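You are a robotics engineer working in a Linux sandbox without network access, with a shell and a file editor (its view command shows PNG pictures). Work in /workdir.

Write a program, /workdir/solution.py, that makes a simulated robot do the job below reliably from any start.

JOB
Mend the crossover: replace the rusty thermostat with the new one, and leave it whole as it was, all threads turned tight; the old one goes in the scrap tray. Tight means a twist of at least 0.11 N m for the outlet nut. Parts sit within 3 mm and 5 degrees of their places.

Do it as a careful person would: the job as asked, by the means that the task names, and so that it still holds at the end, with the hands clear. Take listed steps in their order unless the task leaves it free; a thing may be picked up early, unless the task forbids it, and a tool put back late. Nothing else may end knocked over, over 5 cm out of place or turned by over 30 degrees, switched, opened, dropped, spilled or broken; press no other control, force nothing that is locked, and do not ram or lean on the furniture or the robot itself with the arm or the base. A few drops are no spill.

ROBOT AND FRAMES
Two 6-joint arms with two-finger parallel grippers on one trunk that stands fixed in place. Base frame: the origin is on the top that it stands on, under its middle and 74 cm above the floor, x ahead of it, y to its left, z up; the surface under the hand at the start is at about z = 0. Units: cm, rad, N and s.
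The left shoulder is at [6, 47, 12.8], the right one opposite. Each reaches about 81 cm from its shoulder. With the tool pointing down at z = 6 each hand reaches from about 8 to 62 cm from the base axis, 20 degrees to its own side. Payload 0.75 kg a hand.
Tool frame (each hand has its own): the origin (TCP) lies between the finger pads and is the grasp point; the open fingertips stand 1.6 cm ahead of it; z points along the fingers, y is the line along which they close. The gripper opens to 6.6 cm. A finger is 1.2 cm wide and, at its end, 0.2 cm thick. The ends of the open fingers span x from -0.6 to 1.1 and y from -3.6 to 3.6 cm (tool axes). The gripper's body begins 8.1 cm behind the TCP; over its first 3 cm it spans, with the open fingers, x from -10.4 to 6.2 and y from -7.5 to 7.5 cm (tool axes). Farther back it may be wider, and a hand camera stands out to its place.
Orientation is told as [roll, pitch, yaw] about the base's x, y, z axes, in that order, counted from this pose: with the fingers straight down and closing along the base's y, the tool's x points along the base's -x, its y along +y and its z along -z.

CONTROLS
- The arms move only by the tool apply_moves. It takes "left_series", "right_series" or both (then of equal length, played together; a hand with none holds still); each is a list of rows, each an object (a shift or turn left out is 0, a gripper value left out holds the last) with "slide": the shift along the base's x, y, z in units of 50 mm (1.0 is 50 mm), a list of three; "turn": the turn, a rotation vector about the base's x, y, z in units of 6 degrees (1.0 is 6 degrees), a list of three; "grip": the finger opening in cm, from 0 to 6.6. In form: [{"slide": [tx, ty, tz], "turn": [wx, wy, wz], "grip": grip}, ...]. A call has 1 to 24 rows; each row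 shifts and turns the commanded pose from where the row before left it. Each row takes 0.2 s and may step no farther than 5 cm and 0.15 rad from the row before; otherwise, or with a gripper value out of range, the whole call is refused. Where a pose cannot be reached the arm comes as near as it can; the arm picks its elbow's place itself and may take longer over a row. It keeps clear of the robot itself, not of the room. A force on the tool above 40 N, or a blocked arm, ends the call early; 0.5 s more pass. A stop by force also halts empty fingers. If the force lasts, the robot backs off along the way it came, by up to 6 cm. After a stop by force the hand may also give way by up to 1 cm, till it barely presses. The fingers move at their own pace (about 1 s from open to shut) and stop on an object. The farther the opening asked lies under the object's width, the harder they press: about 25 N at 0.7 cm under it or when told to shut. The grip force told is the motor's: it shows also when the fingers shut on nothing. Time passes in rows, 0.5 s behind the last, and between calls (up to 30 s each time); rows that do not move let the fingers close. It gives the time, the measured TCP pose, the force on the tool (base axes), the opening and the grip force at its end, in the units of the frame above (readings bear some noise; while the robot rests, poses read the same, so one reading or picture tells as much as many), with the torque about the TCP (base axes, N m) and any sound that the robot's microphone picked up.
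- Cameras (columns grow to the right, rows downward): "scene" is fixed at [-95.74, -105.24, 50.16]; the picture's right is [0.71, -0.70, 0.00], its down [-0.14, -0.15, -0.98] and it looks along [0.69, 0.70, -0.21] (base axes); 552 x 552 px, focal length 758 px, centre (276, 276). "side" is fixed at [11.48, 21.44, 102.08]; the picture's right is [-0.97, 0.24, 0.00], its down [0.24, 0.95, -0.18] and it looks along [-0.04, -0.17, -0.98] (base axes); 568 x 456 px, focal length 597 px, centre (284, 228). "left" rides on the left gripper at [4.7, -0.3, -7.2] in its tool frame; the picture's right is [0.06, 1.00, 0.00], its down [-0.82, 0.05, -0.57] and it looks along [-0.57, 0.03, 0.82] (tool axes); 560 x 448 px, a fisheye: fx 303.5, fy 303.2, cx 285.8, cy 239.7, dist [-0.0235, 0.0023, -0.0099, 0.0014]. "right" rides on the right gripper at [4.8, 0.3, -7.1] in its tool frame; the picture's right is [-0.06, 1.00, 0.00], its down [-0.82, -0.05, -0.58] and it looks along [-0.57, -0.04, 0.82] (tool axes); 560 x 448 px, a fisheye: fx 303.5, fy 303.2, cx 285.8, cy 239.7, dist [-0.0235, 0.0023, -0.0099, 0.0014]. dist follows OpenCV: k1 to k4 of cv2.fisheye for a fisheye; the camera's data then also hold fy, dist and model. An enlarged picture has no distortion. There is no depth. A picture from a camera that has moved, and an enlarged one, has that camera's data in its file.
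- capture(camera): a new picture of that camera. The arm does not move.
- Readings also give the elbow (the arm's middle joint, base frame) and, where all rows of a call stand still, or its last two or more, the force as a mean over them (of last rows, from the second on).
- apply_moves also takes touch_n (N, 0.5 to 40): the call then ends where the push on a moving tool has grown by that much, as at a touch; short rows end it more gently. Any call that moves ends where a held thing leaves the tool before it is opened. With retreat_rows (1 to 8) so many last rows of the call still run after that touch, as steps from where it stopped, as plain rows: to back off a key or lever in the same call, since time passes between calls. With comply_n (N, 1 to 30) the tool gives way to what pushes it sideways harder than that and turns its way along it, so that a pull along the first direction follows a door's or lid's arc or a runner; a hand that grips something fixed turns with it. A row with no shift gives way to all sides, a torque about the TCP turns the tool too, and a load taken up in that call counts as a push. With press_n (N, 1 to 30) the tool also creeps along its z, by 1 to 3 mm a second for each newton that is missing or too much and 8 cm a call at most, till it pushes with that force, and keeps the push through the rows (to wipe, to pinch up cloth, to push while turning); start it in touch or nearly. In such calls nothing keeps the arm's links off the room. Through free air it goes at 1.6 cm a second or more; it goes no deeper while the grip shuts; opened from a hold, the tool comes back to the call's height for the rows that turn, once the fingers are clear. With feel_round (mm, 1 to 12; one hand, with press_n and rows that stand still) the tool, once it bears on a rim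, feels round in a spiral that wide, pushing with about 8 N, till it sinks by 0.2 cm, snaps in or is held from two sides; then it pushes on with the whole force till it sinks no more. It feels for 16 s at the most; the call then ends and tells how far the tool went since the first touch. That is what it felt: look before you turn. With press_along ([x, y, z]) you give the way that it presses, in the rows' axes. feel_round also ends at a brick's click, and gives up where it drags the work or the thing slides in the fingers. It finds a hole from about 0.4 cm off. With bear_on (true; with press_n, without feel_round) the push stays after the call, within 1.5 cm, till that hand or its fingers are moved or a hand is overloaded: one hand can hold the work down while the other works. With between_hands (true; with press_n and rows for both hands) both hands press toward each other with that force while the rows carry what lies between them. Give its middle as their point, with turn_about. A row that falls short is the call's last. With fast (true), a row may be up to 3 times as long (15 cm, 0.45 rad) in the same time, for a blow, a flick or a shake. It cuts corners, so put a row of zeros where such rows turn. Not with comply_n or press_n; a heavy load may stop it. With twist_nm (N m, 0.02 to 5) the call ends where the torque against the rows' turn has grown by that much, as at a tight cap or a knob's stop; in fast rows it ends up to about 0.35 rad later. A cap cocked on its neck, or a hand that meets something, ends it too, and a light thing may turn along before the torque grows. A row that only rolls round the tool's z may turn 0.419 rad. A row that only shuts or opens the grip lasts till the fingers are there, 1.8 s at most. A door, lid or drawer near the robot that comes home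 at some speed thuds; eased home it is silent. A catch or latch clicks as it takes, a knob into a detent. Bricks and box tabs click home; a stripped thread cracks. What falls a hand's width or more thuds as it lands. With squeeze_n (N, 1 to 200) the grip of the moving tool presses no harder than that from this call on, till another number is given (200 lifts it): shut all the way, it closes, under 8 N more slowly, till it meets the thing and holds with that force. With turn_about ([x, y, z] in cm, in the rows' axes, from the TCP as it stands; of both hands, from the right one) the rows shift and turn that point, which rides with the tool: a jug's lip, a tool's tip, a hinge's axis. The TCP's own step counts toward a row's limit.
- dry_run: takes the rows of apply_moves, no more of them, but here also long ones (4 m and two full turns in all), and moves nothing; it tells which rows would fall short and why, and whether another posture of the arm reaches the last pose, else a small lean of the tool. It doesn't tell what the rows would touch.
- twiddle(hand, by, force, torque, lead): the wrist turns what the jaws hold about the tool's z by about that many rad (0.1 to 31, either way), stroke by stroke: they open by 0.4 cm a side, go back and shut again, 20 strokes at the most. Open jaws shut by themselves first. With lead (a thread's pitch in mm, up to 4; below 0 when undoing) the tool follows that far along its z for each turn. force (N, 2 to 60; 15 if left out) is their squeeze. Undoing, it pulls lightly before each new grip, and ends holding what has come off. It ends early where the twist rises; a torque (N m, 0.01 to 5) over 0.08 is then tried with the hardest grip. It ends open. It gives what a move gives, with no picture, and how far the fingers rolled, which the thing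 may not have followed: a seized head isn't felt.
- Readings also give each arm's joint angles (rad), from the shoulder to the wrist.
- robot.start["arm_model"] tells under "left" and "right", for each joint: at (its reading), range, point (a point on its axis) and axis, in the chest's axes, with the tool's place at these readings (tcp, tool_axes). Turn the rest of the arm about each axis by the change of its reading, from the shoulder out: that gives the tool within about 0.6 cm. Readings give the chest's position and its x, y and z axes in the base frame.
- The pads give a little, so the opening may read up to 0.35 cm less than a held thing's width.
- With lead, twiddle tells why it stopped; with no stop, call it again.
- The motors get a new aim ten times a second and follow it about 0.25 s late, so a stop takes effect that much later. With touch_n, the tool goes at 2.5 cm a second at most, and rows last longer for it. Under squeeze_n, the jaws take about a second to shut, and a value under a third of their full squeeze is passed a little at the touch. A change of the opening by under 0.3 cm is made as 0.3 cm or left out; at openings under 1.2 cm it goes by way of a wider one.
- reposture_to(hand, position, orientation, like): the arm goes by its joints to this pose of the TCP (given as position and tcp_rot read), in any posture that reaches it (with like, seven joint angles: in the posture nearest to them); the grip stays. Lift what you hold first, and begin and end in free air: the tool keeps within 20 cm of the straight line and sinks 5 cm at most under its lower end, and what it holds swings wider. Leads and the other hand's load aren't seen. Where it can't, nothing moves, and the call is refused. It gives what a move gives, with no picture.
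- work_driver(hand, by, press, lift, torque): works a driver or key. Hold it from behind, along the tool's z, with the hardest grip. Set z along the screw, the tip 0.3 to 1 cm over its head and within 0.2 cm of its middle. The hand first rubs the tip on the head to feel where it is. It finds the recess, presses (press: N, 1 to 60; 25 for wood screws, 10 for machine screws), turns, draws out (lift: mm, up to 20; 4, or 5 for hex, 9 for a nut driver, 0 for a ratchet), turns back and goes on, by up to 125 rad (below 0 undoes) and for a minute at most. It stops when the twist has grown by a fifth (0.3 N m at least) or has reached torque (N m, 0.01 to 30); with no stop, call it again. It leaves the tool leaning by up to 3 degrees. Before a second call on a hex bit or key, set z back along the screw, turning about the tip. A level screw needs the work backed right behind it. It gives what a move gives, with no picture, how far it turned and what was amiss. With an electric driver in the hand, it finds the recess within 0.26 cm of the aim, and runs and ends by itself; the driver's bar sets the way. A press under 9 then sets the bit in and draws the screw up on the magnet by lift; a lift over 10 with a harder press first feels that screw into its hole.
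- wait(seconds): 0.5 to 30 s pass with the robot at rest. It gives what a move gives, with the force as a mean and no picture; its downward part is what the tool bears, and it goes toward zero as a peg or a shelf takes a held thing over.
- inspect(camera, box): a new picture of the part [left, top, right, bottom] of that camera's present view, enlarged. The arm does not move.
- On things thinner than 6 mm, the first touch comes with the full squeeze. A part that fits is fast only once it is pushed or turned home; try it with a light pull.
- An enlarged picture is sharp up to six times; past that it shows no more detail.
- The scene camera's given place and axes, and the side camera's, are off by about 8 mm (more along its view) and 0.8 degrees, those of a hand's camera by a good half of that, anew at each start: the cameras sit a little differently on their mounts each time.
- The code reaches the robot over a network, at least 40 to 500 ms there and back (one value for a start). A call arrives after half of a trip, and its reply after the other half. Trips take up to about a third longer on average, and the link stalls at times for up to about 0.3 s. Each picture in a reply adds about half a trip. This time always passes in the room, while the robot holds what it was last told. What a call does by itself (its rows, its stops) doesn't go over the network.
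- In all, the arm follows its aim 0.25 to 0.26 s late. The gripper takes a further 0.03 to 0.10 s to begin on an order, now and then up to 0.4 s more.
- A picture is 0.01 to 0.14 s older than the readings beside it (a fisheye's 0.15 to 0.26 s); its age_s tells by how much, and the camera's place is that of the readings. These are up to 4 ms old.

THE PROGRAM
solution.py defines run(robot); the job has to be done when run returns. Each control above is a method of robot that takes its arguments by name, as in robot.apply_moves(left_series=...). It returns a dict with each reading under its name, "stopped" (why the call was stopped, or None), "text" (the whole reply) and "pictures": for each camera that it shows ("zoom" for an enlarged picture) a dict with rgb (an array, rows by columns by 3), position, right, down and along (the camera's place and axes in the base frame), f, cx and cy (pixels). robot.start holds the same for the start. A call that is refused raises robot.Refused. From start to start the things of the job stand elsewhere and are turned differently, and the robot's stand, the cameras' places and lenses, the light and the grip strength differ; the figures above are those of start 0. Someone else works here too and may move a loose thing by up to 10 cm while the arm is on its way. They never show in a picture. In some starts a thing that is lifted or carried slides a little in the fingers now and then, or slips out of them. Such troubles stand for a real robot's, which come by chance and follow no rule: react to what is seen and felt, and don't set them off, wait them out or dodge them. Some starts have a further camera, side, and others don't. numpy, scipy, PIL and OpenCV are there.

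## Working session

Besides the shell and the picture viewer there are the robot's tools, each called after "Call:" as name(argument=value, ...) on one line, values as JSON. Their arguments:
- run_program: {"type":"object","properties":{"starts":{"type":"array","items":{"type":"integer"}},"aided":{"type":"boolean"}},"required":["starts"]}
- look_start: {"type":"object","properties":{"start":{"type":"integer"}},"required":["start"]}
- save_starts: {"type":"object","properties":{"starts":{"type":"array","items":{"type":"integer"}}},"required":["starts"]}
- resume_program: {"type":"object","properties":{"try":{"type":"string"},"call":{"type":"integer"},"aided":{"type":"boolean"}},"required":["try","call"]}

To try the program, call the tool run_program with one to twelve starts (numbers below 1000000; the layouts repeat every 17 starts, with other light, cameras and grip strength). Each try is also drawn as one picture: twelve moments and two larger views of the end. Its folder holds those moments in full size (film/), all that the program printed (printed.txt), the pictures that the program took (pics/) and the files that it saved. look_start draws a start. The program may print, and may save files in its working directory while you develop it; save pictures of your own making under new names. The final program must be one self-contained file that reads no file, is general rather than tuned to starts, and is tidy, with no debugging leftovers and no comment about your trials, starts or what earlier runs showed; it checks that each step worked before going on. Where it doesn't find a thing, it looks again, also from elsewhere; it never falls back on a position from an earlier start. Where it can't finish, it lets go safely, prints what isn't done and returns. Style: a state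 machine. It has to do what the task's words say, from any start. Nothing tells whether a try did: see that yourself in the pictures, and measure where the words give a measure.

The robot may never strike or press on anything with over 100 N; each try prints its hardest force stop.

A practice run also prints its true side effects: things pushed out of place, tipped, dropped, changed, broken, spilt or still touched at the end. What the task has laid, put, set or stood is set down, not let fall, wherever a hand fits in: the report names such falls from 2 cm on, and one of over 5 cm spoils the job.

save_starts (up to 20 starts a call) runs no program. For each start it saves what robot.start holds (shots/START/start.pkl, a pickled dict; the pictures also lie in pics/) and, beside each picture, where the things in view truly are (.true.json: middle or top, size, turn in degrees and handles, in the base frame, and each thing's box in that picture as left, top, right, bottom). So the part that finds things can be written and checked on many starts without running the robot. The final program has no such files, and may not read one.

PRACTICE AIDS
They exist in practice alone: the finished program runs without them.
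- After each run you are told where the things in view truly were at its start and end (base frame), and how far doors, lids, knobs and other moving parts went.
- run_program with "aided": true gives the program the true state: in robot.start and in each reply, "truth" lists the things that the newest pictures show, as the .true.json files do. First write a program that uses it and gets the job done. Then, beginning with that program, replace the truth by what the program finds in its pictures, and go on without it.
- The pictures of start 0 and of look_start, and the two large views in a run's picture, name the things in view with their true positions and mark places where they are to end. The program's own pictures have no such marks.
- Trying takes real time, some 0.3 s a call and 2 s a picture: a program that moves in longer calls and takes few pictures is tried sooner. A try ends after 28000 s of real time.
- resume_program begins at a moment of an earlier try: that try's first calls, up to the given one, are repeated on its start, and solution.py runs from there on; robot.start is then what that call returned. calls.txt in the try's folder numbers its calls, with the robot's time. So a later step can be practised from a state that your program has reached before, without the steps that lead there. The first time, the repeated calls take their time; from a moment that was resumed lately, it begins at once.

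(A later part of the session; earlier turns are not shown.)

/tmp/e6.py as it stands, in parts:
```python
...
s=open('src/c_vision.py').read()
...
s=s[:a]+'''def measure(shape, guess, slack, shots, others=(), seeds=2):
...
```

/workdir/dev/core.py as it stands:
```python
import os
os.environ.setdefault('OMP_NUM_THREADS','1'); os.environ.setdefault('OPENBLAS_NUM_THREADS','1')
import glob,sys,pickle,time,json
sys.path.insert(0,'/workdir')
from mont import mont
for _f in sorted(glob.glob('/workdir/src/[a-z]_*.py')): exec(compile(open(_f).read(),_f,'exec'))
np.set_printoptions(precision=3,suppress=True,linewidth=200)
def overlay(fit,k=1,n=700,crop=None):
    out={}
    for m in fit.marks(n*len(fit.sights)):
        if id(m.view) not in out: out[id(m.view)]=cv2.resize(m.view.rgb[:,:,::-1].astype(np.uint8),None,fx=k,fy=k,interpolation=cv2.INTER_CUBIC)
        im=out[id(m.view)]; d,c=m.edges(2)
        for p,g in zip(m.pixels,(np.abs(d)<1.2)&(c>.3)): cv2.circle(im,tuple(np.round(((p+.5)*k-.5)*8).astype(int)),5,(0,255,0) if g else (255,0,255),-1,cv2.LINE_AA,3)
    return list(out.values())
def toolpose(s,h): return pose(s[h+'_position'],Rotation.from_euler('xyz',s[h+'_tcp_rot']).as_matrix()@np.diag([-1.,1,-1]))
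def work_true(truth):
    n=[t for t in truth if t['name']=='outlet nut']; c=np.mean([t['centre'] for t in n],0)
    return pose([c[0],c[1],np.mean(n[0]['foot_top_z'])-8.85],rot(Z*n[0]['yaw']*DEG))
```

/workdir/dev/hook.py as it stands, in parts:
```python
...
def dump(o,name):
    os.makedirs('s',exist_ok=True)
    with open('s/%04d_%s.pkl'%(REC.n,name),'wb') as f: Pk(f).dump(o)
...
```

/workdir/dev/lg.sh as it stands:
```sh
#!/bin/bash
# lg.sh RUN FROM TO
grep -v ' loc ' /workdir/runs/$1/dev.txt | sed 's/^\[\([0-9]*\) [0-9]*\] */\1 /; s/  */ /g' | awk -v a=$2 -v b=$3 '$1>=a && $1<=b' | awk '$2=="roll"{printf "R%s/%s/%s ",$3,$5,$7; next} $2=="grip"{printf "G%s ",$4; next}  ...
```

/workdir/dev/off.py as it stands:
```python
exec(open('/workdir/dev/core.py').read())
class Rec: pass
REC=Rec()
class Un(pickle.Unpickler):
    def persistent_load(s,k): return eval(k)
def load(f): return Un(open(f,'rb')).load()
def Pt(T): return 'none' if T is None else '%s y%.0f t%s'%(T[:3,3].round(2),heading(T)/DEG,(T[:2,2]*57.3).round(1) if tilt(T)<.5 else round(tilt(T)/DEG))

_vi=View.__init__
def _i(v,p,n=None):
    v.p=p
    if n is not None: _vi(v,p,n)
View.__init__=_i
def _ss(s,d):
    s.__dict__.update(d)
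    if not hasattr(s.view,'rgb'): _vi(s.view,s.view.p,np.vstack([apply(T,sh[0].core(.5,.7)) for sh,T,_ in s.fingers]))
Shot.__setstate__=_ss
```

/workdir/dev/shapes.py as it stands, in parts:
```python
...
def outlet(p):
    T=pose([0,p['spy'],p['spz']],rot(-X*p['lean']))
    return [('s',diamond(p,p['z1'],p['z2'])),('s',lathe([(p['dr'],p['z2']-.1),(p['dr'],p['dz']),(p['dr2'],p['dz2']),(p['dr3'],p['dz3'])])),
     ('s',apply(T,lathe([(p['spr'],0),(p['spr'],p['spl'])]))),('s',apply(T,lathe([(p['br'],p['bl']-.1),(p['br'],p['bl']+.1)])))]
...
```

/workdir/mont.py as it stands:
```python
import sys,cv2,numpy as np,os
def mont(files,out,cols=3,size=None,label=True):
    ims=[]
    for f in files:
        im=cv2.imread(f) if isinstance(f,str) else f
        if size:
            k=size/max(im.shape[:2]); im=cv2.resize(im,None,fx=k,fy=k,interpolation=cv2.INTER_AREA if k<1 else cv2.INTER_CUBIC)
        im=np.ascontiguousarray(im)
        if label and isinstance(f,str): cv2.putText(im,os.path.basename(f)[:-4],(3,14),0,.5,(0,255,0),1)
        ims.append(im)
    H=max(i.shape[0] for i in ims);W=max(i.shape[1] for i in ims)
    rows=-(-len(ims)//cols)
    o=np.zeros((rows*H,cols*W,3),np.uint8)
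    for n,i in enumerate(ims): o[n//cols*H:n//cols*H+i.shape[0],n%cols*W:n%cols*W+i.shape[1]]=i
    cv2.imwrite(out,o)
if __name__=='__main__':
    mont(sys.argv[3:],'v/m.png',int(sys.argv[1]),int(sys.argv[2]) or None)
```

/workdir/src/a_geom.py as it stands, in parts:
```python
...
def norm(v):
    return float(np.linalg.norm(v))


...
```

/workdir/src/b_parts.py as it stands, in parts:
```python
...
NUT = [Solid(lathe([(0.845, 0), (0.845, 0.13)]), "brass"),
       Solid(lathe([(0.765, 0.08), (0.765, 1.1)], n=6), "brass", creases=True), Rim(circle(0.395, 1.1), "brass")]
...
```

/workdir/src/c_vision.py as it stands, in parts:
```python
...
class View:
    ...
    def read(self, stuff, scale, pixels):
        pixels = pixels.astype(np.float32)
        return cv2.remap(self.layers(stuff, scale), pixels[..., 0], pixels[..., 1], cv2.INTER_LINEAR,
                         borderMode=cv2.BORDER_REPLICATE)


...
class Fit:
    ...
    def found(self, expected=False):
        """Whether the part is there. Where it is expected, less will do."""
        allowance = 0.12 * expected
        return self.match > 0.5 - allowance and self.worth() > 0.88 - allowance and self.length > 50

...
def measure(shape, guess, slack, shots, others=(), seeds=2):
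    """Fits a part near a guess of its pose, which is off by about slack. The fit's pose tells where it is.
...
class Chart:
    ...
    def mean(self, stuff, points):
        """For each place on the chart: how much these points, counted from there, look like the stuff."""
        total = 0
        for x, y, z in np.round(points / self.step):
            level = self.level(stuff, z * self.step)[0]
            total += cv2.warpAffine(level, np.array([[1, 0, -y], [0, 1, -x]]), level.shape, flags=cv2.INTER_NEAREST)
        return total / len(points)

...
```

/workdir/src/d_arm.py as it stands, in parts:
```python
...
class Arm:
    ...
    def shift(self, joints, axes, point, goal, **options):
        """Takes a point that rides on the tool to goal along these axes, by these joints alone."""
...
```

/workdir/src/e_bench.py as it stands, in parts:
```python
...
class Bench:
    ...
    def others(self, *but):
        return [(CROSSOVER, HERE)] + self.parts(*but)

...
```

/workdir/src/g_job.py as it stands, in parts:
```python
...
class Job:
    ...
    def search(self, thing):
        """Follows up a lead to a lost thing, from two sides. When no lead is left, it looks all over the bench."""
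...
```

Call:
run_program(starts=[121,127,129,130,131,134], aided=true)

```text
start 121: the program ran to its end; ended at 1340 s after 735 calls; force stops 0; side effects: none; picture: runs/030_start121/film.png
truly, at the start (base frame, cm): new thermostat middle [18.8, -18.9, 2.4], turned 95.0 degrees; water outlet middle [20.2, -0.5, 11.3], turned -88.0 degrees; outlet nut middle [19.4, 5.0, 8.8], turned -88.0 degrees; outlet nut middle [19.9, -6.2, 8.8], turned -88.0 degrees; scrap top [15.1, 28.3, 0.4], turned -88.0 degrees; thermostat leaflet middle [47.6, -6.6, 13.2], turned -75.0 degrees; thermostat holder middle [16.2, -27.7, 1.6], turned -88.0 degrees; scrap tray middle [15.1, 28.3, 1.7], turned -88.0 degrees
truly, at the end (base frame, cm): new thermostat middle [19.7, -0.5, 6.6], turned 91.0 degrees; water outlet middle [20.3, -0.5, 11.3], turned -88.0 degrees; outlet nut middle [19.4, 5.0, 8.8], turned 139.0 degrees; outlet nut middle [19.9, -6.2, 8.8], turned 143.0 degrees; rusty thermostat middle [15.2, 28.2, 2.8], turned -86.0 degrees; scrap top [15.1, 28.2, 0.4], turned -88.0 degrees; thermostat holder middle [16.2, -27.7, 1.6], turned -88.0 degrees; scrap tray middle [15.1, 28.2, 1.7], turned -88.0 degrees; thermostat leaflet middle [47.6, -6.6, 13.2], turned -75.0 degrees
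fit: the nut has not caught its thread
fit: the nut has not caught its thread
fit: the nut has not caught its thread
fit: the nut has not caught its thread
fit: the nut has not caught its thread
fit: the nut has not caught its thread
Done: the new thermostat is in, both nuts are tight, the old one is in the scrap tray.

start 127: the simulator could not run this start; take another

start 129: the program ran to its end; ended at 1420 s after 714 calls; force stops 0; side effects: none; picture: runs/030_start129/film.png
truly, at the start (base frame, cm): new thermostat middle [25.6, -23.2, 1.8], turned -132.0 degrees; water outlet middle [19.9, -0.6, 10.7], turned -86.0 degrees; outlet nut middle [19.0, 4.9, 8.2], turned -86.0 degrees; outlet nut middle [19.7, -6.2, 8.2], turned -86.0 degrees; scrap top [14.0, 28.1, -0.2], turned -86.0 degrees; thermostat leaflet middle [45.4, -1.9, 12.7], turned -77.0 degrees; scrap tray middle [14.0, 28.1, 1.1], turned -86.0 degrees; thermostat holder middle [16.6, -27.9, 1.0], turned -86.0 degrees
truly, at the end (base frame, cm): new thermostat middle [19.4, -0.6, 6.0], turned -86.0 degrees; water outlet middle [20.0, -0.6, 10.7], turned -86.0 degrees; outlet nut middle [19.0, 4.9, 8.2], turned -36.0 degrees; outlet nut middle [19.7, -6.2, 8.2], turned 146.0 degrees; rusty thermostat middle [14.1, 28.1, 2.2], turned -85.0 degrees; scrap top [14.0, 28.1, -0.2], turned -86.0 degrees; thermostat holder middle [16.6, -27.9, 1.0], turned -86.0 degrees; scrap tray middle [14.0, 28.1, 1.1], turned -86.0 degrees; thermostat leaflet middle [45.4, -1.9, 12.7], turned -77.0 degrees
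take: stopped in row 9 (left hand): the held thing left the tool; the commanded pose is now the measured one
fit: the nut has not caught its thread
Done: the new thermostat is in, both nuts are tight, the old one is in the scrap tray.

start 130: the program ran to its end; ended at 1443 s after 727 calls; force stops 0; side effects: none; picture: runs/030_start130/film.png
truly, at the start (base frame, cm): new thermostat middle [26.4, -23.5, 1.5], turned 15.0 degrees; water outlet middle [18.5, -2.2, 10.4], turned -84.0 degrees; outlet nut middle [17.4, 3.4, 7.9], turned -84.0 degrees; outlet nut middle [18.4, -7.8, 7.9], turned -84.0 degrees; scrap top [11.6, 26.3, -0.5], turned -84.0 degrees; thermostat leaflet middle [40.6, 3.5, 12.3], turned -78.0 degrees; scrap tray middle [11.6, 26.3, 0.8], turned -84.0 degrees; thermostat holder middle [16.0, -29.5, 0.7], turned -84.0 degrees
truly, at the end (base frame, cm): new thermostat middle [17.9, -2.2, 5.7], turned 95.0 degrees; water outlet middle [18.5, -2.1, 10.4], turned -84.0 degrees; outlet nut middle [17.4, 3.4, 7.9], turned 147.0 degrees; outlet nut middle [18.4, -7.8, 7.9], turned 90.0 degrees; rusty thermostat middle [11.7, 26.2, 1.9], turned -84.0 degrees; scrap top [11.6, 26.3, -0.5], turned -84.0 degrees; thermostat holder middle [16.0, -29.5, 0.7], turned -84.0 degrees; scrap tray middle [11.6, 26.3, 0.8], turned -84.0 degrees; thermostat leaflet middle [40.6, 3.5, 12.3], turned -78.0 degrees
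park: stopped in row 14 (left hand): the held thing left the tool; the commanded pose is now the measured one
Done: the new thermostat is in, both nuts are tight, the old one is in the scrap tray.

start 131: the program ran to its end; ended at 1371 s after 757 calls; force stops 0; side effects: none; picture: runs/030_start131/film.png
truly, at the start (base frame, cm): new thermostat middle [25.1, -28.7, 1.9], turned 50.0 degrees; water outlet middle [20.1, -3.9, 10.9], turned -94.0 degrees; outlet nut middle [19.9, 1.8, 8.4], turned -94.0 degrees; outlet nut middle [19.1, -9.4, 8.4], turned -94.0 degrees; scrap top [18.1, 25.4, -0.1], turned -94.0 degrees; thermostat leaflet middle [46.2, 1.4, 12.8], turned -75.0 degrees; scrap tray middle [18.1, 25.4, 1.2], turned -94.0 degrees; thermostat holder middle [13.1, -30.4, 1.1], turned -94.0 degrees
truly, at the end (base frame, cm): new thermostat middle [19.6, -3.8, 6.1], turned -95.0 degrees; water outlet middle [20.1, -3.8, 10.9], turned -94.0 degrees; outlet nut middle [19.9, 1.8, 8.4], turned -45.0 degrees; outlet nut middle [19.1, -9.4, 8.4], turned -101.0 degrees; rusty thermostat middle [18.2, 25.3, 2.3], turned -93.0 degrees; scrap top [18.1, 25.4, -0.1], turned -94.0 degrees; thermostat holder middle [13.1, -30.4, 1.1], turned -94.0 degrees; scrap tray middle [18.1, 25.4, 1.2], turned -94.0 degrees; thermostat leaflet middle [46.2, 1.4, 12.8], turned -75.0 degrees
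take: the new thermostat is not where it was
Done: the new thermostat is in, both nuts are tight, the old one is in the scrap tray.

start 134: the program ran to its end; ended at 1039 s after 509 calls; force stops 0; side effects: ts nut is still touched; picture: runs/030_start134/film.png
truly, at the start (base frame, cm): new thermostat middle [25.2, -21.7, 2.4], turned -10.0 degrees; water outlet middle [17.6, -3.8, 11.3], turned -86.0 degrees; outlet nut middle [16.6, 1.8, 8.8], turned -86.0 degrees; outlet nut middle [17.4, -9.4, 8.8], turned -86.0 degrees; scrap top [11.4, 24.9, 0.4], turned -86.0 degrees; thermostat leaflet middle [45.2, -5.2, 13.2], turned -78.0 degrees; thermostat holder middle [14.4, -31.1, 1.6], turned -86.0 degrees; scrap tray middle [11.4, 24.9, 1.7], turned -86.0 degrees
truly, at the end (base frame, cm): new thermostat middle [17.0, -3.8, 6.6], turned 93.0 degrees; outlet seal middle [17.0, -3.9, 7.3], turned 95.0 degrees; water outlet middle [17.6, -3.7, 11.3], turned -86.0 degrees; outlet nut middle [24.3, 18.7, 0.5], turned 154.0 degrees; outlet nut middle [7.4, -15.1, 3.1], turned 121.0 degrees; rusty thermostat middle [11.5, 24.7, 2.8], turned -85.0 degrees; scrap top [11.4, 24.8, 0.4], turned -86.0 degrees; thermostat holder middle [14.4, -31.1, 1.6], turned -86.0 degrees; scrap tray middle [11.4, 24.8, 1.7], turned -86.0 degrees; thermostat leaflet middle [45.2, -5.2, 13.2], turned -78.0 degrees
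take: the outlet nut is not where it was
take: the outlet nut is not where it was
take: the outlet nut is not where it was
take: the outlet nut is not where it was
take: the jaws did not close on the outlet nut
park: there is no room to set the outlet nut down
park: there is no room to set the outlet nut down
park: there is no room to set the outlet nut down
park: there is no room to set the outlet nut down
park: there is no room to set the outlet nut down
park: there is no room to set the outlet nut down
park: there is no room to set the outlet nut down
park: there is no room to set the outlet nut down
finish: there is no room to set the outlet nut down
finish: there is no room to set the outlet nut down
finish: there is no room to set the outlet nut down
Not done: the outlet nut is still in a hand; the outlet nut is still on the bench.
```

```bash
cd /workdir; for s in 121 129 130 131 134; do echo $s; grep '!' runs/030_start$s/dev.txt | grep -v 'no room' | cut -c1-150; done; ls runs/030_start127 runs/029_start127
```

```text
121
[378 731] !TROUBLE Trouble('the nut has not caught its thread') ['fit', 'start_thread']
[395 765] !TROUBLE Trouble('the nut has not caught its thread') ['fit', 'start_thread']
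[410 796] !TROUBLE Trouble('the nut has not caught its thread') ['fit', 'start_thread']
[428 832] !TROUBLE Trouble('the nut has not caught its thread') ['fit', 'start_thread']
[442 861] !TROUBLE Trouble('the nut has not caught its thread') ['fit', 'start_thread']
[460 896] !TROUBLE Trouble('the nut has not caught its thread') ['fit', 'start_thread']
129
[267 575] !STOP apply_moves stopped in row 9 (left hand): the held thing left the tool; the commanded pose is now the measured one
[267 575] !TROUBLE Trouble('stopped in row 9 (left hand): the held thing left the tool; the commanded pose is now the measured one') ['take', 'lift', 
[453 948] !TROUBLE Trouble('the nut has not caught its thread') ['fit', 'start_thread']
130
[236 522] !STOP apply_moves stopped in row 14 (left hand): the held thing left the tool; the commanded pose is now the measured one
[236 522] !TEXT heard: thud
[236 522] !TROUBLE Trouble('stopped in row 14 (left hand): the held thing left the tool; the commanded pose is now the measured one') ['park', 'travel
131
[235 464] !anchor moved [0.07 0.03 0.15]
[275 539] !  UNSEEN new t loose [20.22  7.93  0.49] y149 t[-0.6 -0.3] m0.05 l0.17  | T (30.3 10.9 -2.0) y135 t59
[275 539] !TROUBLE Trouble('the new thermostat is not where it was') ['take', 'close_in', 'confirm']
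[369 724] !anchor moved [0.06 0.02 0.21]
134
[251 496] !anchor moved [-0.01 -0.    0.21]
[396 767] !  UNSEEN outle loose [ 4.75 13.37  0.09] y46 t[ -0.3 -15.3] m0.34 l0.60  | T (4.8 13.2 -0.4) y119 t102
[396 767] !TROUBLE Trouble('the outlet nut is not where it was') ['take', 'close_in', 'confirm']
[411 807] !  UNSEEN outle loose [ 4.43 13.51  0.1 ] y28 t[  6.5 -23.4] m0.37 l0.66  | T (4.8 13.2 -0.4) y119 t102
[411 807] !TROUBLE Trouble('the outlet nut is not where it was') ['take', 'close_in', 'confirm']
[427 849] !  UNSEEN outle loose [ 4.78 13.33  0.02] y12 t[-8.8 -3.4] m0.40 l0.54  | T (4.8 13.2 -0.4) y119 t102
[427 849] !TROUBLE Trouble('the outlet nut is not where it was') ['take', 'close_in', 'confirm']
[442 889] !  UNSEEN outle loose [ 4.88 13.33  0.1 ] y29 t[-19. -11.] m0.42 l0.62  | T (4.8 13.2 -0.4) y119 t102
[442 889] !TROUBLE Trouble('the outlet nut is not where it was') ['take', 'close_in', 'confirm']
[463 940] !TROUBLE Trouble('the jaws did not close on the outlet nut') ['take']ls: cannot access 'runs/030_start127': No such file or directory
ls: cannot access 'runs/029_start127': No such file or directory
```

```bash
cd /workdir; dev/lg.sh 030_start121 355 478 140 | cut -c1-130
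```

```text
359 see outle loose [ 8.89 12.03 -0.49] y1 t[-0.9 0.1] m0.94 l1.24 | T (8.7 12.1 -0.0) y-29 t0
361 see outle loose [ 8.91 11.96 -0.39] y0 t[-0.6 0.3] m0.87 l1.12 | T (8.7 12.1 -0.0) y-29 t0
a0 G1.2 366 see outle held [ 9.1 11.88 1.81] y0 t[-3.7 1.2] m0.89 l1.01 H[-0.12 -0.02 0.44] | T (8.8 11.9 2.2) y-30 t0
366 # fit outlet nut 1 cpu 57
370 see outle held [ 5.8 0.06 10.59] y-89 t[-1.3 1. ] m0.97 l1.00 H[-0.15 -0. 0.44] | T (5.7 0.3 10.8) y-120 t4
373 see outle held [5.51 0.06 9.84] y-90 t[-0.1 0.4] m0.99 l1.02 H[-0.16 -0. 0.46] | T (5.5 0.3 10.1) y-121 t4
a0 374 sink 1.19 [ 0.04 0.06 -0.93]
375 see outle held [5.57 0.11 8.91] y-90 t[-1.1 0.7] m0.97 l1.01 H[-0.17 -0.01 0.47] | T (5.5 0.4 9.2) y-121 t4
R-240/1.20/0.68 377 sink -0.65 [-0.04 0.12 0.21]
378 sink -0.65 [0.01 0.04 0.39]
378 !TROUBLE Trouble('the nut has not caught its thread') ['fit', 'start_thread']
378 # fit outlet nut 2 cpu 58
382 see outle held [ 5.48 -0.02 10.64] y-89 t[-0.6 0.4] m0.98 l1.02 H[-0.17 0. 0.51] | T (5.4 0.2 10.9) y-120 t4
385 see outle held [5.51 0.1 9.89] y-90 t[-0.3 0.2] m0.94 l0.97 H[-0.18 0. 0.52] | T (5.5 0.3 10.1) y-120 t5
a5 391 sink 1.23 [ 0.05 0.02 -0.95]
392 see outle held [5.53 0.04 8.9 ] y-89 t[-1.3 0.7] m0.97 l1.04 H[-0.19 -0. 0.52] | T (5.5 0.3 9.2) y-120 t4
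R-240/1.20/0.37 394 sink -0.65 [-0.17 0.1 0.61]
395 sink -0.65 [0.03 0.04 0.43]
395 !TROUBLE Trouble('the nut has not caught its thread') ['fit', 'start_thread']
395 # fit outlet nut 3 cpu 59
400 see outle held [ 5.56 -0.05 10.71] y-89 t[-0.1 0.5] m0.97 l0.97 H[-0.2 -0. 0.51] | T (5.5 0.2 10.9) y-120 t4
403 see outle held [ 5.5 -0.04 10.31] y-89 t[-0.2 0.3] m0.93 l0.95 H[-0.21 0. 0.52] | T (5.5 0.2 10.6) y-120 t5
a2 406 sink 1.66 [ 0.13 0.07 -1.44]
407 see outle held [5.67 0.08 8.9 ] y-89 t[-1.6 0.5] m0.93 l0.95 H[-0.22 0. 0.52] | T (5.6 0.3 9.2) y-119 t5
R-240/1.20/0.69 409 sink -0.65 [0.03 0.17 0.34]
410 sink -0.65 [-0.06 0.04 0.3 ]
410 !TROUBLE Trouble('the nut has not caught its thread') ['fit', 'start_thread']
410 # fit outlet nut 4 cpu 61
415 see outle held [ 5.53 0.06 10.78] y-89 t[-0.5 -5.6] m0.90 l0.94 H[-0.2 -0. 0.5] | T (5.5 0.2 10.9) y-121 t11
418 see outle held [ 5.61 0.14 10.08] y-90 t[ 0.2 -0.9] m0.99 l0.97 H[-0.21 -0. 0.52] | T (5.6 0.4 10.3) y-121 t6
a5 424 sink 1.43 [ 0.1 0.12 -1.2 ]
425 see outle held [ 5.65 -0.01 8.9 ] y-90 t[-1.1 0.1] m0.99 l1.05 H[-0.22 0. 0.54] | T (5.6 0.3 9.1) y-121 t5
R-240/1.20/0.56 427 sink -0.65 [-0.04 -0.04 0.29]
428 sink -0.65 [-0.03 -0.01 0.3 ]
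428 !TROUBLE Trouble('the nut has not caught its thread') ['fit', 'start_thread']
428 # fit outlet nut 5 cpu 62
433 see outle held [ 5.57 0.13 10.81] y-90 t[ 0.3 -0.3] m0.98 l1.02 H[-0.23 -0. 0.56] | T (5.5 0.4 11.0) y-120 t5
436 see outle held [ 5.63 0.02 10.03] y-89 t[-0. 0.1] m0.99 l1.01 H[-0.24 -0. 0.57] | T (5.6 0.3 10.3) y-120 t5
a1 438 sink 1.38 [ 0.13 -0.01 -1.17]
439 see outle held [5.58 0.01 8.86] y-89 t[-0.9 0.7] m0.99 l1.04 H[-0.25 -0. 0.59] | T (5.5 0.3 9.2) y-120 t4
R-240/1.20/0.43 441 sink -0.65 [-0.11 0.04 0.35]
442 sink -0.65 [-0.03 -0.03 0.3 ]
442 !TROUBLE Trouble('the nut has not caught its thread') ['fit', 'start_thread']
442 # fit outlet nut 6 cpu 63
447 see outle held [ 5.43 0.18 10.82] y-89 t[-0. -4.7] m0.97 l1.01 H[-0.14 -0. 0.57] | T (5.4 0.4 11.1) y-120 t5
450 see outle held [ 5.67 0.12 10.11] y-90 t[ 0.3 -1. ] m0.95 l0.98 H[-0.1 -0.01 0.52] | T (5.6 0.4 10.4) y-120 t1
a5 456 sink 1.47 [-0.12 0. -1.28]
457 see outle held [5.53 0.03 8.92] y-90 t[-0.7 0.1] m1.00 l1.06 H[-0.08 -0. 0.48] | T (5.5 0.3 9.2) y-120 t1
R-240/1.20/0.71 459 sink -0.65 [0.02 0.18 0.43]
460 sink -0.65 [-0.06 0.05 0.43]
460 !TROUBLE Trouble('the nut has not caught its thread') ['fit', 'start_thread']
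460 # fit outlet nut 7 cpu 64
465 see outle held [ 5.56 0.11 10.93] y-90 t[0.5 2.5] m0.91 l0.91 H[-0.15 -0. 0.36] | T (5.5 0.3 11.0) y-120 t3
468 see outle held [5.55 0.01 9.89] y-90 t[0.1 0.4] m0.96 l0.94 H[-0.15 -0. 0.35] | T (5.5 0.1 10.0) y-120 t1
a5 474 sink 1.39 [ 0.03 0.03 -1.07]
475 see outle held [ 5.61 -0.02 9.01] y-89 t[-0.9 0.1] m0.97 l1.09 H[-0.18 -0. 0.28] | T (5.6 0.1 9.0) y-120 t0
R-240/1.23/0.82 477 sink -0.65 [ 0.01 0.02 -0. ]
```

```bash
cd /workdir; grep -n 'park outlet nut' runs/030_start134/dev.txt | head -2;  dev/lg.sh 030_start134 95 120 150 | tail -12; dev/lg.sh 030_start134 442 500 150 | grep -v 'no room\|# park'
```

```text
55:[93 192] # park outlet nut 1 cpu 28
103:[182 360] # park outlet nut 1 cpu 31
95 see outle held [-21.84 8.96 4.43] y-91 t[-0.3 -0.8] m0.96 l0.94 H[-0.15 0.02 0.5 ] | T (-21.8 8.8 4.6) y-121 t1
99 sink 0.45 [ 0.02 -0.03 -0.01]
103 see outle loose [-22.01 8.93 -0.21] y-89 t[ 0.2 -0.1] m0.92 l1.19 | T (-21.9 8.9 -0.0) y-120 t0
103 # unscrew outlet nut 1 cpu 29
109 see outle seated [ 5.61 -0.02 8.28] y30 t[-1.4 -0.1] m0.82 l1.25 | T (5.6 0.0 8.3) y0 t0
112 see outle seated [ 5.61 -0.05 8.24] y29 t[-1. 1.7] m0.87 l1.06 | T (5.6 0.0 8.3) y0 t0
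a0 G1.22 R240/1.19/0.52 
442 ! UNSEEN outle loose [ 4.88 13.33 0.1 ] y29 t[-19. -11.] m0.42 l0.62 | T (4.8 13.2 -0.4) y119 t102
442 !TROUBLE Trouble('the outlet nut is not where it was') ['take', 'close_in', 'confirm']
442 # search outlet nut 1 cpu 84
449 find outle True [ 4.57 13.54 0.11] y87 t[-4.3 -5.5] 3s | T (4.8 13.2 -0.4) y119 t102
449 # take outlet nut 6 cpu 88
454 see outle loose [ 4.77 13.23 0.1 ] y69 t[-7.8 -4.5] m0.52 l0.71 | T (4.8 13.2 -0.4) y119 t102
457 see outle loose [ 4.77 13.15 -0.02] y52 t[-9.4 0.1] m0.50 l0.57 | T (4.8 13.2 -0.4) y119 t102
a4 G1.76 463 !TROUBLE Trouble('the jaws did not close on the outlet nut') ['take']
464 # search outlet nut 1 cpu 89
472 find outle True [ 5.07 13.46 0.55] y93 t103 3s | T (4.8 13.2 -0.4) y120 t102
472 # take outlet nut 7 cpu 93
477 see outle loose [ 5.23 13.42 0.61] y91 t103 m0.86 l0.81 | T (4.8 13.2 -0.4) y120 t102
480 see outle loose [ 5.22 13.4 0.59] y92 t103 m0.72 l0.63 | T (4.8 13.2 -0.4) y120 t102
a1 G1.58 485 see outle held [ 5.2 13.35 2.83] y93 t101 m0.87 l0.59 H[-0.3 -0.01 -0.05] | T (4.8 13.1 1.8) y119 t102
488 see outle held [ 9.86 -10. 5.36] y-176 t101 m0.94 l0.65 H[-0.3 -0.02 -0.06] | T (10.7 -10.5 3.9) y-151 t101
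492 sink 0.45 [-0.03 0.08 -0.18]
496 see outle loose [10.29 -9.79 0.57] y-164 t96 m0.77 l0.79 | T (10.6 -10.3 -0.4) y-153 t95
496 # take outlet nut 8 cpu 100
498 see outle loose [10.25 -9.78 0.59] y-162 t95 m0.87 l0.85 | T (10.6 -10.3 -0.4) y-153 t95
```

```bash
cd /workdir; dev/lg.sh 030_start134 176 194 150; dev/lg.sh 030_start134 496 510 150 | grep -v 'no room\|# park'; grep 'find outle' runs/030_start134/dev.txt | cut -c1-120; ls runs/030_start134/s/*find*; ls runs/030_start134/o | tr '\n' ' '
```

```text
a2 G1.19 R240/1.19/0.74 179 sink -0.65 [-0.06 -0.02 0.49]
180 sink -0.65 [0.09 0.09 0.44]
182 see outle held [ 5.48 -0.12 11.6 ] y-91 t[0.6 4.6] m0.97 l1.05 H[-0.31 -0.01 0.84] | T (5.5 0.2 12.0) y-121 t1
182 # park outlet nut 1 cpu 31
187 see outle held [ 6.63 12.09 4.6 ] y-3 t[0.8 0.9] m0.77 l1.05 H[-0.27 -0.05 0.82] | T (6.5 12.1 5.0) y-31 t5
191 sink 0.45 [ 0.01 -0. -0.27]
192 sink 0.45 [ 0. -0.01 -0.08]
496 see outle loose [10.29 -9.79 0.57] y-164 t96 m0.77 l0.79 | T (10.6 -10.3 -0.4) y-153 t95
496 # take outlet nut 8 cpu 100
498 see outle loose [10.25 -9.78 0.59] y-162 t95 m0.87 l0.85 | T (10.6 -10.3 -0.4) y-153 t95
501 see outle loose [10.25 -9.79 0.6 ] y-161 t95 m0.88 l0.85 | T (10.6 -10.3 -0.4) y-153 t95
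a2 G1.48 507 see outle held [10.23 -9.9 3.01] y-162 t96 m0.77 l0.82 H[-0.3 0.01 0.27] | T (10.6 -10.4 1.9) y-153 t94
509 # END cpu 107
[391 750]    find outle True [ 4.79 13.51  0.08] y52 t[ 3.  -7.9] 6s | T (4.8 13.2 -0.4) y119 t102
[404 788]    find outle True [ 4.67 13.38 -0.15] y6 t[-2.3 -4.7] 4s | T (4.8 13.2 -0.4) y119 t102
[419 829]    find outle True [ 4.67 13.29  0.05] y25 t[-5.7 -4.8] 3s | T (4.8 13.2 -0.4) y119 t102
[434 870]    find outle True [ 4.63 13.39  0.16] y32 t[-4.7 -5.9] 3s | T (4.8 13.2 -0.4) y119 t102
[449 911]    find outle True [ 4.57 13.54  0.11] y87 t[-4.3 -5.5] 3s | T (4.8 13.2 -0.4) y119 t102
[472 962]    find outle True [ 5.07 13.46  0.55] y93 t103 3s | T (4.8 13.2 -0.4) y120 t102
runs/030_start134/s/0026_find.pkl
runs/030_start134/s/0391_find.pkl
runs/030_start134/s/0404_find.pkl
runs/030_start134/s/0419_find.pkl
runs/030_start134/s/0434_find.pkl
runs/030_start134/s/0449_find.pkl
runs/030_start134/s/0472_find.pkl
0030_out.jpg 0033_out.jpg 0093_out.jpg 0095_out.jpg 0103_out.jpg 0109_out.jpg 0112_out.jpg 0182_out.jpg 0187_out.jpg 0196_out.jpg 0201_wat.jpg 0203_wat.jpg 0209_wat.jpg 0211_wat.jpg 0219_wat.jpg 0226_sea.jpg 0228_sea.jpg 0233_sea.jpg 0236_sea.jpg 0244_sea.jpg 0250_rus.jpg 0253_rus.jpg 0260_rus.jpg 0264_rus.jpg 0264_scr.jpg 0266_rus.jpg 0266_scr.jpg 0274_rus.jpg 0279_new.jpg 0282_new.jpg 0287_new.jpg 0290_new.jpg 0293_new.jpg 0296_new.jpg 0301_new.jpg 0307_sea.jpg 0309_sea.jpg 0315_sea.jpg 0318_sea.jpg 0320_sea.jpg 0326_sea.jpg 0329_sea.jpg 0332_sea.jpg 0336_sea.jpg 0342_wat.jpg 0345_wat.jpg 0350_wat.jpg 0352_wat.jpg 0355_wat.jpg 0362_wat.jpg 0368_wat.jpg 0373_out.jpg 0376_out.jpg 0382_out.jpg 0396_out.jpg 0409_out.jpg 0411_out.jpg 0424_out.jpg 0427_out.jpg 0439_out.jpg 0442_out.jpg 0454_out.jpg 0457_out.jpg 0477_out.jpg 0480_out.jpg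 0485_out.jpg 0488_out.jpg 0496_out.jpg 0498_out.jpg 0501_out.jpg 0507_out.jpg 
```

```bash
cd /workdir; awk -F'[][ ]' '$2>=186 && $2<=196' runs/030_start134/dev.txt | cut -c1-150; dev/lg.sh 030_start134 369 384 150; python3 mont.py 6 230 runs/030_start134/o/{0182,0187,0196,0373,0376,0382,0396,0409,0411,0477,0485,0507}_out.jpg
```

```text
[187 377]       loc r 1 tip [ 6.44 12.14  5.44] d [-0.33 -0.05  0.21] [ 0.1  0.3 -0. ]
[187 377]    see outle held [ 6.63 12.09  4.6 ] y-3 t[0.8 0.9] m0.77 l1.05 H[-0.27 -0.05  0.82] | T (6.5 12.1 5.0) y-31 t5
[191 385]       sink 0.45 [ 0.01 -0.   -0.27]
[192 387]       sink 0.45 [ 0.   -0.01 -0.08]
[196 391]       loc r 1 tip [ 6.74 12.03  3.25] d [-0.   -0.07 -0.18] [-0.1 -0.2  0.1]
[196 391]    see outle loose [ 6.85 11.97 -0.61] y0 t[-0.6  0.5] m0.92 l1.17  | T (6.7 12.1 -0.0) y-29 t0
[196 391] # take water outlet 1 cpu 33
373 see outle loose [ 6.81 12.05 -0.56] y-0 t[-0.7 0.7] m0.92 l1.18 | T (6.7 12.1 -0.0) y-29 t0
376 see outle loose [ 6.84 12.05 -0.44] y1 t[-0.4 1.1] m0.85 l1.06 | T (6.7 12.1 -0.0) y-29 t0
a2 G1.48 382 see outle held [ 7.08 12.22 2.51] y17 t[-0.8 0.4] m0.98 l0.96 H[-0.37 0.04 -0.16] | T (7.4 12.2 2.2) y-14 t0
383 # search outlet nut 1 cpu 58
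```

View /workdir/v/m.png

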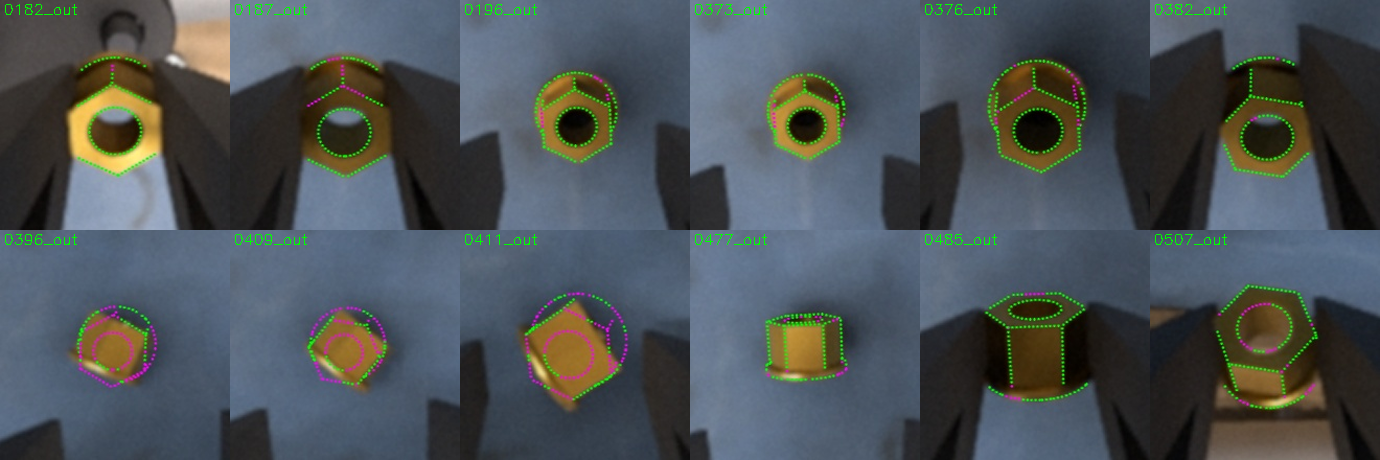

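```bash
cd /workdir; cat > dev/t23.py <<'EOF'
exec(open('/workdir/dev/off.py').read())
import re,collections
out=[]
for d in sorted(glob.glob('/workdir/runs/02[89]_*')+glob.glob('/workdir/runs/030_*'))[int(sys.argv[1])::2]:
    hand=None; cnt=collections.Counter()
    for l in open(d+'/dev.txt'):
        m=re.match(r'\[(\d+) \d+\] +loc (.) (\d)',l)
        if m: hand=m[2]
        m=re.match(r'\[(\d+) \d+\] +see outle (\w+) .*\| T \((\S+) (\S+) (\S+)\) y\S+ t(\d+)',l)
        if not m or int(m[6])>8: continue
        T=np.array([float(m[i]) for i in (3,4,5)]); kind=m[2] if m[2] in('held','loose') else 'stud'
        if kind=='held' and norm(T[:2])>7: continue
        cnt[hand,kind]+=1
        if cnt[hand,kind]>5: continue
        b,t,shot,sl=load(d+'/s/%04d_see.pkl'%int(m[1]))
        if t.shape is not NUT: continue
        f=measure(NUT,t.pose,[sl,sl,.3,.04,.04,.25],[shot],b.others(t))
        if not f.found(): continue
        out.append(dict(run=d[-12:],hand=hand,kind=kind,T=T,pose=f.pose,camera=shot.camera,p=shot.view.p,fingers=[T for _,T,_ in shot.fingers],outlet=b.outlet.pose))
pickle.dump(out,open('/workdir/dev/nuts%s.pkl'%sys.argv[1],'wb'))
EOF
python3 dev/t23.py 0 & python3 dev/t23.py 1; wait; cat > dev/t24.py <<'EOF'
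exec(open('/workdir/dev/off.py').read())
import collections
D=pickle.load(open('/workdir/dev/nuts0.pkl','rb'))+pickle.load(open('/workdir/dev/nuts1.pkl','rb'))
G=collections.defaultdict(lambda:collections.defaultdict(list))
for d in D: G[d['run'][:3]+d['run'][-3:]+d['hand']][d['kind']].append(100*((d['camera'][2,3]-d['pose'][2,3])/(d['camera'][2,3]-d['T'][2])-1))
for k in sorted(G): print(k,' '.join('%s %.1f+-%.1f'%(n,np.mean(v),np.std(v)) for n,v in sorted(G[k].items())))
EOF
python3 dev/t24.py
```

```text
028103l held 2.2+-0.0 loose 3.0+-0.0 stud 1.0+-0.1
028103r held 1.3+-0.3 loose 0.3+-0.3 stud 0.3+-0.6
028106l held -0.1+-0.6 loose 0.4+-0.5 stud 0.6+-0.3
028106r held 2.1+-1.3 loose 0.4+-0.3 stud 0.4+-0.3
028109l held 0.6+-0.0 loose 1.7+-0.0 stud 0.3+-0.3
028109r held 1.6+-0.0 loose 3.6+-0.0 stud 0.2+-0.3
028111l held 2.4+-1.3 loose 1.2+-0.2 stud 1.0+-0.3
028111r held 1.3+-0.3 loose 0.4+-0.2 stud 0.7+-0.5
028116l held 1.7+-1.0 loose 1.3+-0.4 stud 0.7+-0.1
028116r stud 0.4+-0.3
028118l held 1.3+-0.0 loose 0.9+-0.0 stud 0.4+-0.1
028118r held 1.0+-0.0 loose 0.4+-0.0 stud 1.2+-0.2
029121l stud 0.3+-0.2
029121r held 2.4+-0.5 loose 1.9+-0.1 stud 0.1+-0.5
029122l held 1.0+-0.2 loose 3.2+-1.1 stud 0.6+-0.4
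029122r held 1.0+-0.7 loose 2.2+-0.3 stud 0.1+-0.6
029124l held 1.4+-0.3 loose 1.3+-0.2 stud 0.2+-0.1
029124r held 4.0+-0.3 loose 0.1+-0.2 stud 0.5+-0.4
029125l held 1.0+-0.3 loose 2.3+-0.4 stud 0.6+-0.2
029125r held 1.0+-0.2 loose 1.0+-0.5 stud 0.6+-0.4
029135l held 1.1+-0.5 loose 1.4+-0.7 stud 0.5+-0.3
029135r held 0.9+-0.5 loose 1.1+-0.3 stud 1.1+-0.2
029136l held 1.5+-0.4 loose -0.4+-3.7 stud 0.3+-0.2
029136r held 2.3+-1.2 loose 2.1+-0.5 stud 0.9+-0.3
030121l held 1.1+-0.4 loose 1.1+-0.3 stud 0.3+-0.4
030121r held 3.4+-0.3 loose 2.3+-0.8 stud 0.5+-0.4
030129l held 0.7+-0.4 loose 0.8+-1.3 stud 0.6+-0.3
030129r held 3.3+-1.3 loose 2.0+-0.2 stud 0.9+-0.3
030130l held 1.1+-0.2 loose 0.8+-0.6 stud 0.1+-0.5
030130r held 0.5+-1.1 loose 0.3+-1.4 stud 0.2+-0.5
030131l held 2.0+-0.1 loose 1.5+-0.4 stud 0.5+-0.4
030131r held 2.7+-1.4 loose 1.7+-0.3 stud 0.8+-0.4
030134l held 1.3+-0.0 loose 0.8+-0.0 stud 0.4+-0.6
030134r held 2.8+-0.0 loose 3.0+-1.0 stud 1.2+-0.5
```

```bash
cd /workdir; dev/lg.sh 030_start129 258 296 150; dev/lg.sh 030_start130 232 262 150;  dev/lg.sh 030_start129 440 453 150; cat runs/029*/dev.txt runs/030*/dev.txt | grep ' see ' | python3 -c "
import sys,re,collections,numpy as np
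G=collections.defaultdict(list)
for l in sys.stdin:
    m=re.search(r'see (.{5}) (\w+) .* m(\S+) l(\S+)',l); G[m[1],m[2]].append(float(m[3]))
for k in sorted(G): print(k,len(G[k]),np.sort(G[k])[:5],np.median(G[k]))"
```

```text
261 see rusty seated [0.01 0.11 4.2 ] y-2 t[-0.1 -1.6] m0.71 l1.09 | T (0.1 0.0 4.2) y0 t0
263 see rusty seated [-0.04 0.05 4.2 ] y-1 t[ 0.6 -0.6] m0.66 l1.01 | T (0.1 0.0 4.2) y0 t0
a0 G1.22 267 !STOP apply_moves stopped in row 9 (left hand): the held thing left the tool; the commanded pose is now the measured one
267 !TROUBLE Trouble('stopped in row 9 (left hand): the held thing left the tool; the commanded pose is now the measured one') ['take', 'lift', 'move'
270 # search rusty thermostat 1 cpu 47
279 find rusty True [-0. -0.05 4.8 ] y-2 t[0.9 0.2] 2s | T (0.1 0.0 4.2) y-1 t0
279 # take rusty thermostat 2 cpu 50
284 see rusty askew [-0.13 -0.05 4.71] y-2 t[0.4 0.1] m0.82 l1.00 | T (0.1 0.0 4.2) y-1 t0
286 see rusty askew [-0.18 -0.05 4.67] y-3 t[1.5 0.1] m0.74 l0.92 | T (0.1 0.0 4.2) y-1 t0
288 sink -0.18 [0.04 0.01 0.04]
a1 G1.22 293 see rusty held [ 0.05 -0.06 8.12] y-4 t[0.1 0.7] m0.76 l0.97 H[ 0.31 -0.03 3.68] | T (0.2 0.0 8.0) y-4 t0
293 # scrap rusty thermostat 1 cpu 53
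296 see rusty held [-29.55 -3.22 11.53] y-1 t[ 0.5 -0. ] m0.86 l1.00 H[ 0.25 -0.03 3.79] | T (-29.4 -2.9 11.3) y0 t1
296 see scrap loose [-29.19 -3.58 0.04] y0 t[ 0.5 -0.5] m1.00 l1.57 | T (-29.1 -3.3 -0.0) y0 t0
G0.49 235 see seal held [ 0.03 0.01 10.09] y-0 t[-0.6 0.6] m0.86 l1.30 H[ 0.36 -2.36 0.47] 
235 # park seal ring 1 cpu 44
236 !STOP apply_moves stopped in row 14 (left hand): the held thing left the tool; the commanded pose is now the measured one
236 !TEXT heard: thud
236 !TROUBLE Trouble('stopped in row 14 (left hand): the held thing left the tool; the commanded pose is now the measured one') ['park', 'travel', 'fo
239 # search seal ring 1 cpu 45
246 find seal True [-5.34 -7.27 0.89] y90 t[-8. -0.8] 4s 
246 # take rusty thermostat 1 cpu 49
251 see rusty seated [0.01 0.12 4.2 ] y-2 t[-0.3 -1.7] m0.69 l1.10 | T (0.0 0.0 4.2) y0 t0
253 see rusty seated [-0.05 0.1 4.2 ] y-2 t[ 0.8 -1.3] m0.64 l0.99 | T (0.0 0.0 4.2) y0 t0
a0 G1.22 258 see rusty held [-0.03 0.06 7.86] y-3 t[ 0.5 -0.5] m0.69 l0.98 H[0.37 0.03 3.37] | T (0.0 0.0 7.8) y-3 t0
258 # scrap rusty thermostat 1 cpu 52
261 see rusty held [-29.59 -3.18 11.53] y-0 t[1. 0.5] m0.81 l1.02 H[ 0.38 -0. 3.36] | T (-29.5 -2.8 11.2) y0 t1
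261 see scrap loose [-29.15 -3.63 0.04] y0 t[ 0. -0.4] m1.00 l1.53 | T (-29.0 -3.3 -0.0) y0 t0
440 see outle held [ 5.53 -0.09 10.61] y-89 t[0.2 2.5] m0.97 l1.04 H[-0.09 -0.02 0.34] | T (5.6 0.1 10.8) y-120 t2
443 see outle held [ 5.5 -0.08 9.87] y-90 t[-0.2 0.9] m0.93 l0.94 H[-0.13 -0.02 0.37] | T (5.6 0.1 10.0) y-122 t4
a5 449 sink 1.22 [ 0.1 0.05 -0.91]
450 see outle held [5.55 0.13 8.97] y-90 t[-1.3 -4. ] m1.00 l0.97 H[-0.04 -0.02 0.4 ] | T (5.6 0.2 9.2) y-121 t4
R-240/1.22/0.17 452 sink -0.65 [-0.15 0.14 0.43]
453 sink -0.65 [-0.02 0.01 0.3 ]
453 !TROUBLE Trouble('the nut has not caught its thread') ['fit', 'start_thread']
453 # fit outlet nut 2 cpu 67
('new t', 'askew') 10 [0.7  0.74 0.75 0.77 0.78] 0.78
('new t', 'held') 44 [0.63 0.63 0.65 0.66 0.69] 0.74
('new t', 'loose') 26 [0.59 0.64 0.73 0.76 0.76] 0.81
('outle', 'held') 152 [0.7  0.73 0.74 0.75 0.75] 0.92
('outle', 'loose') 75 [0.41 0.5  0.5  0.52 0.53] 0.91
('outle', 'seated') 170 [0.82 0.83 0.84 0.85 0.86] 0.92
('outle', 'threaded') 88 [0.83 0.84 0.84 0.84 0.85] 0.9
('rusty', 'askew') 2 [0.74 0.82] 0.78
('rusty', 'held') 50 [0.69 0.7  0.71 0.71 0.72] 0.81
('rusty', 'loose') 28 [0.81 0.81 0.81 0.81 0.82] 0.84
('rusty', 'scrapped') 16 [0.73 0.74 0.76 0.76 0.78] 0.795
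('rusty', 'seated') 22 [0.54 0.59 0.6  0.6  0.62] 0.675
('scrap', 'loose') 20 [0.91 0.96 0.98 0.99 0.99] 1.0
('seal ', 'askew') 18 [0.71 0.78 0.82 0.86 0.86] 0.91
('seal ', 'held') 75 [0.81 0.81 0.82 0.82 0.82] 0.9
('seal ', 'loose') 31 [0.74 0.8  0.85 0.85 0.86] 0.91
('seal ', 'seated') 22 [0.72 0.75 0.77 0.78 0.78] 0.85
('water', 'askew') 25 [0.74 0.75 0.75 0.76 0.76] 0.77
('water', 'held') 86 [0.64 0.72 0.72 0.73 0.73] 0.77
('water', 'loose') 31 [0.69 0.71 0.74 0.75 0.75] 0.78
('water', 'seated') 28 [0.72 0.73 0.74 0.74 0.75] 0.78
```

```bash
cd /workdir; python3 - <<'EOF'
import json,glob,numpy as np
R=[json.loads(l) for f in glob.glob('/workdir/runs/0[23][90]*/shift.txt') for l in open(f) if '029_start121' not in f]
for j in (0,1,3,4):
    for s in (-1,1):
        d=np.array([(r['t'][r['j'].index(j)],r['got'][j]) for r in R if j in r['j'] and s*r['t'][r['j'].index(j)]>0.07 and not(j==1 and r['shut'])])
        if len(d): print(j,s,len(d),np.percentile(d[:,1]-d[:,0],[5,25,50,75,95]).round(2))
for f,a,b in (('121',386,390),('121',419,423),('129',444,448)):
    for l in open('/workdir/runs/030_start%s/shift.txt'%f):
        r=json.loads(l)
        if a<=r['n']<=b: print(r['n'],r['t'],r['got'])
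EOF
grep -h ' align ' runs/030*/dev.txt | awk '{print $4}' | sort | uniq -c
```

```text
1 -1 90 [-0.06  0.09  0.23  0.28  0.41]
1 1 18 [0.   0.14 0.17 0.24 0.37]
3 -1 150 [-0.17 -0.11 -0.03  0.1   0.22]
3 1 313 [-0.23 -0.09  0.01  0.11  0.21]
4 -1 157 [-0.34 -0.16 -0.02  0.09  0.24]
4 1 389 [-0.3  -0.16 -0.05  0.09  0.27]
386 [0.172, 0.025] [0.0, 0.0, 0.0, 0.0, 0.115, 0.0]
387 [0.172, -0.075] [0.0, 0.0, 0.0, 0.286, 0.0, -0.229]
388 [-0.136, -0.077] [0.0, 0.0, 0.0, 0.0, 0.0, 0.0]
389 [-0.218, -0.123] [0.0, 0.0, 0.0, 0.0, -0.115, 0.0]
390 [-0.136, 0.038] [0.0, 0.0, 0.0, 0.0, 0.0, 0.0]
419 [0.359, -0.198] [0.0, 0.0, 0.0, 0.286, -0.344, 0.229]
420 [0.055, 0.143] [0.0, 0.0, 0.0, 0.0, 0.0, 0.0]
421 [0.087, 0.228] [0.0, 0.0, 0.0, 0.0, 0.0, 0.0]
422 [0.12, 0.314] [0.0, 0.0, 0.0, 0.0, 0.0, 0.0]
423 [0.153, 0.4] [0.0, 0.0, 0.0, 0.229, 0.401, 0.0]
444 [-0.323, -0.13] [0.0, 0.0, 0.0, -0.458, -0.344, 0.0]
445 [0.141, 0.214] [0.0, 0.0, 0.0, 0.286, 0.229, -0.115]
446 [-0.147, -0.017] [0.0, 0.0, 0.0, -0.229, 0.115, 0.0]
447 [0.084, -0.132] [0.0, 0.0, 0.0, 0.0, 0.0, 0.0]
448 [0.134, -0.211] [0.0, 0.0, 0.0, 0.344, -0.229, -0.057]
    121 0
     77 1
     31 2
     17 3
      7 4
     15 5
```

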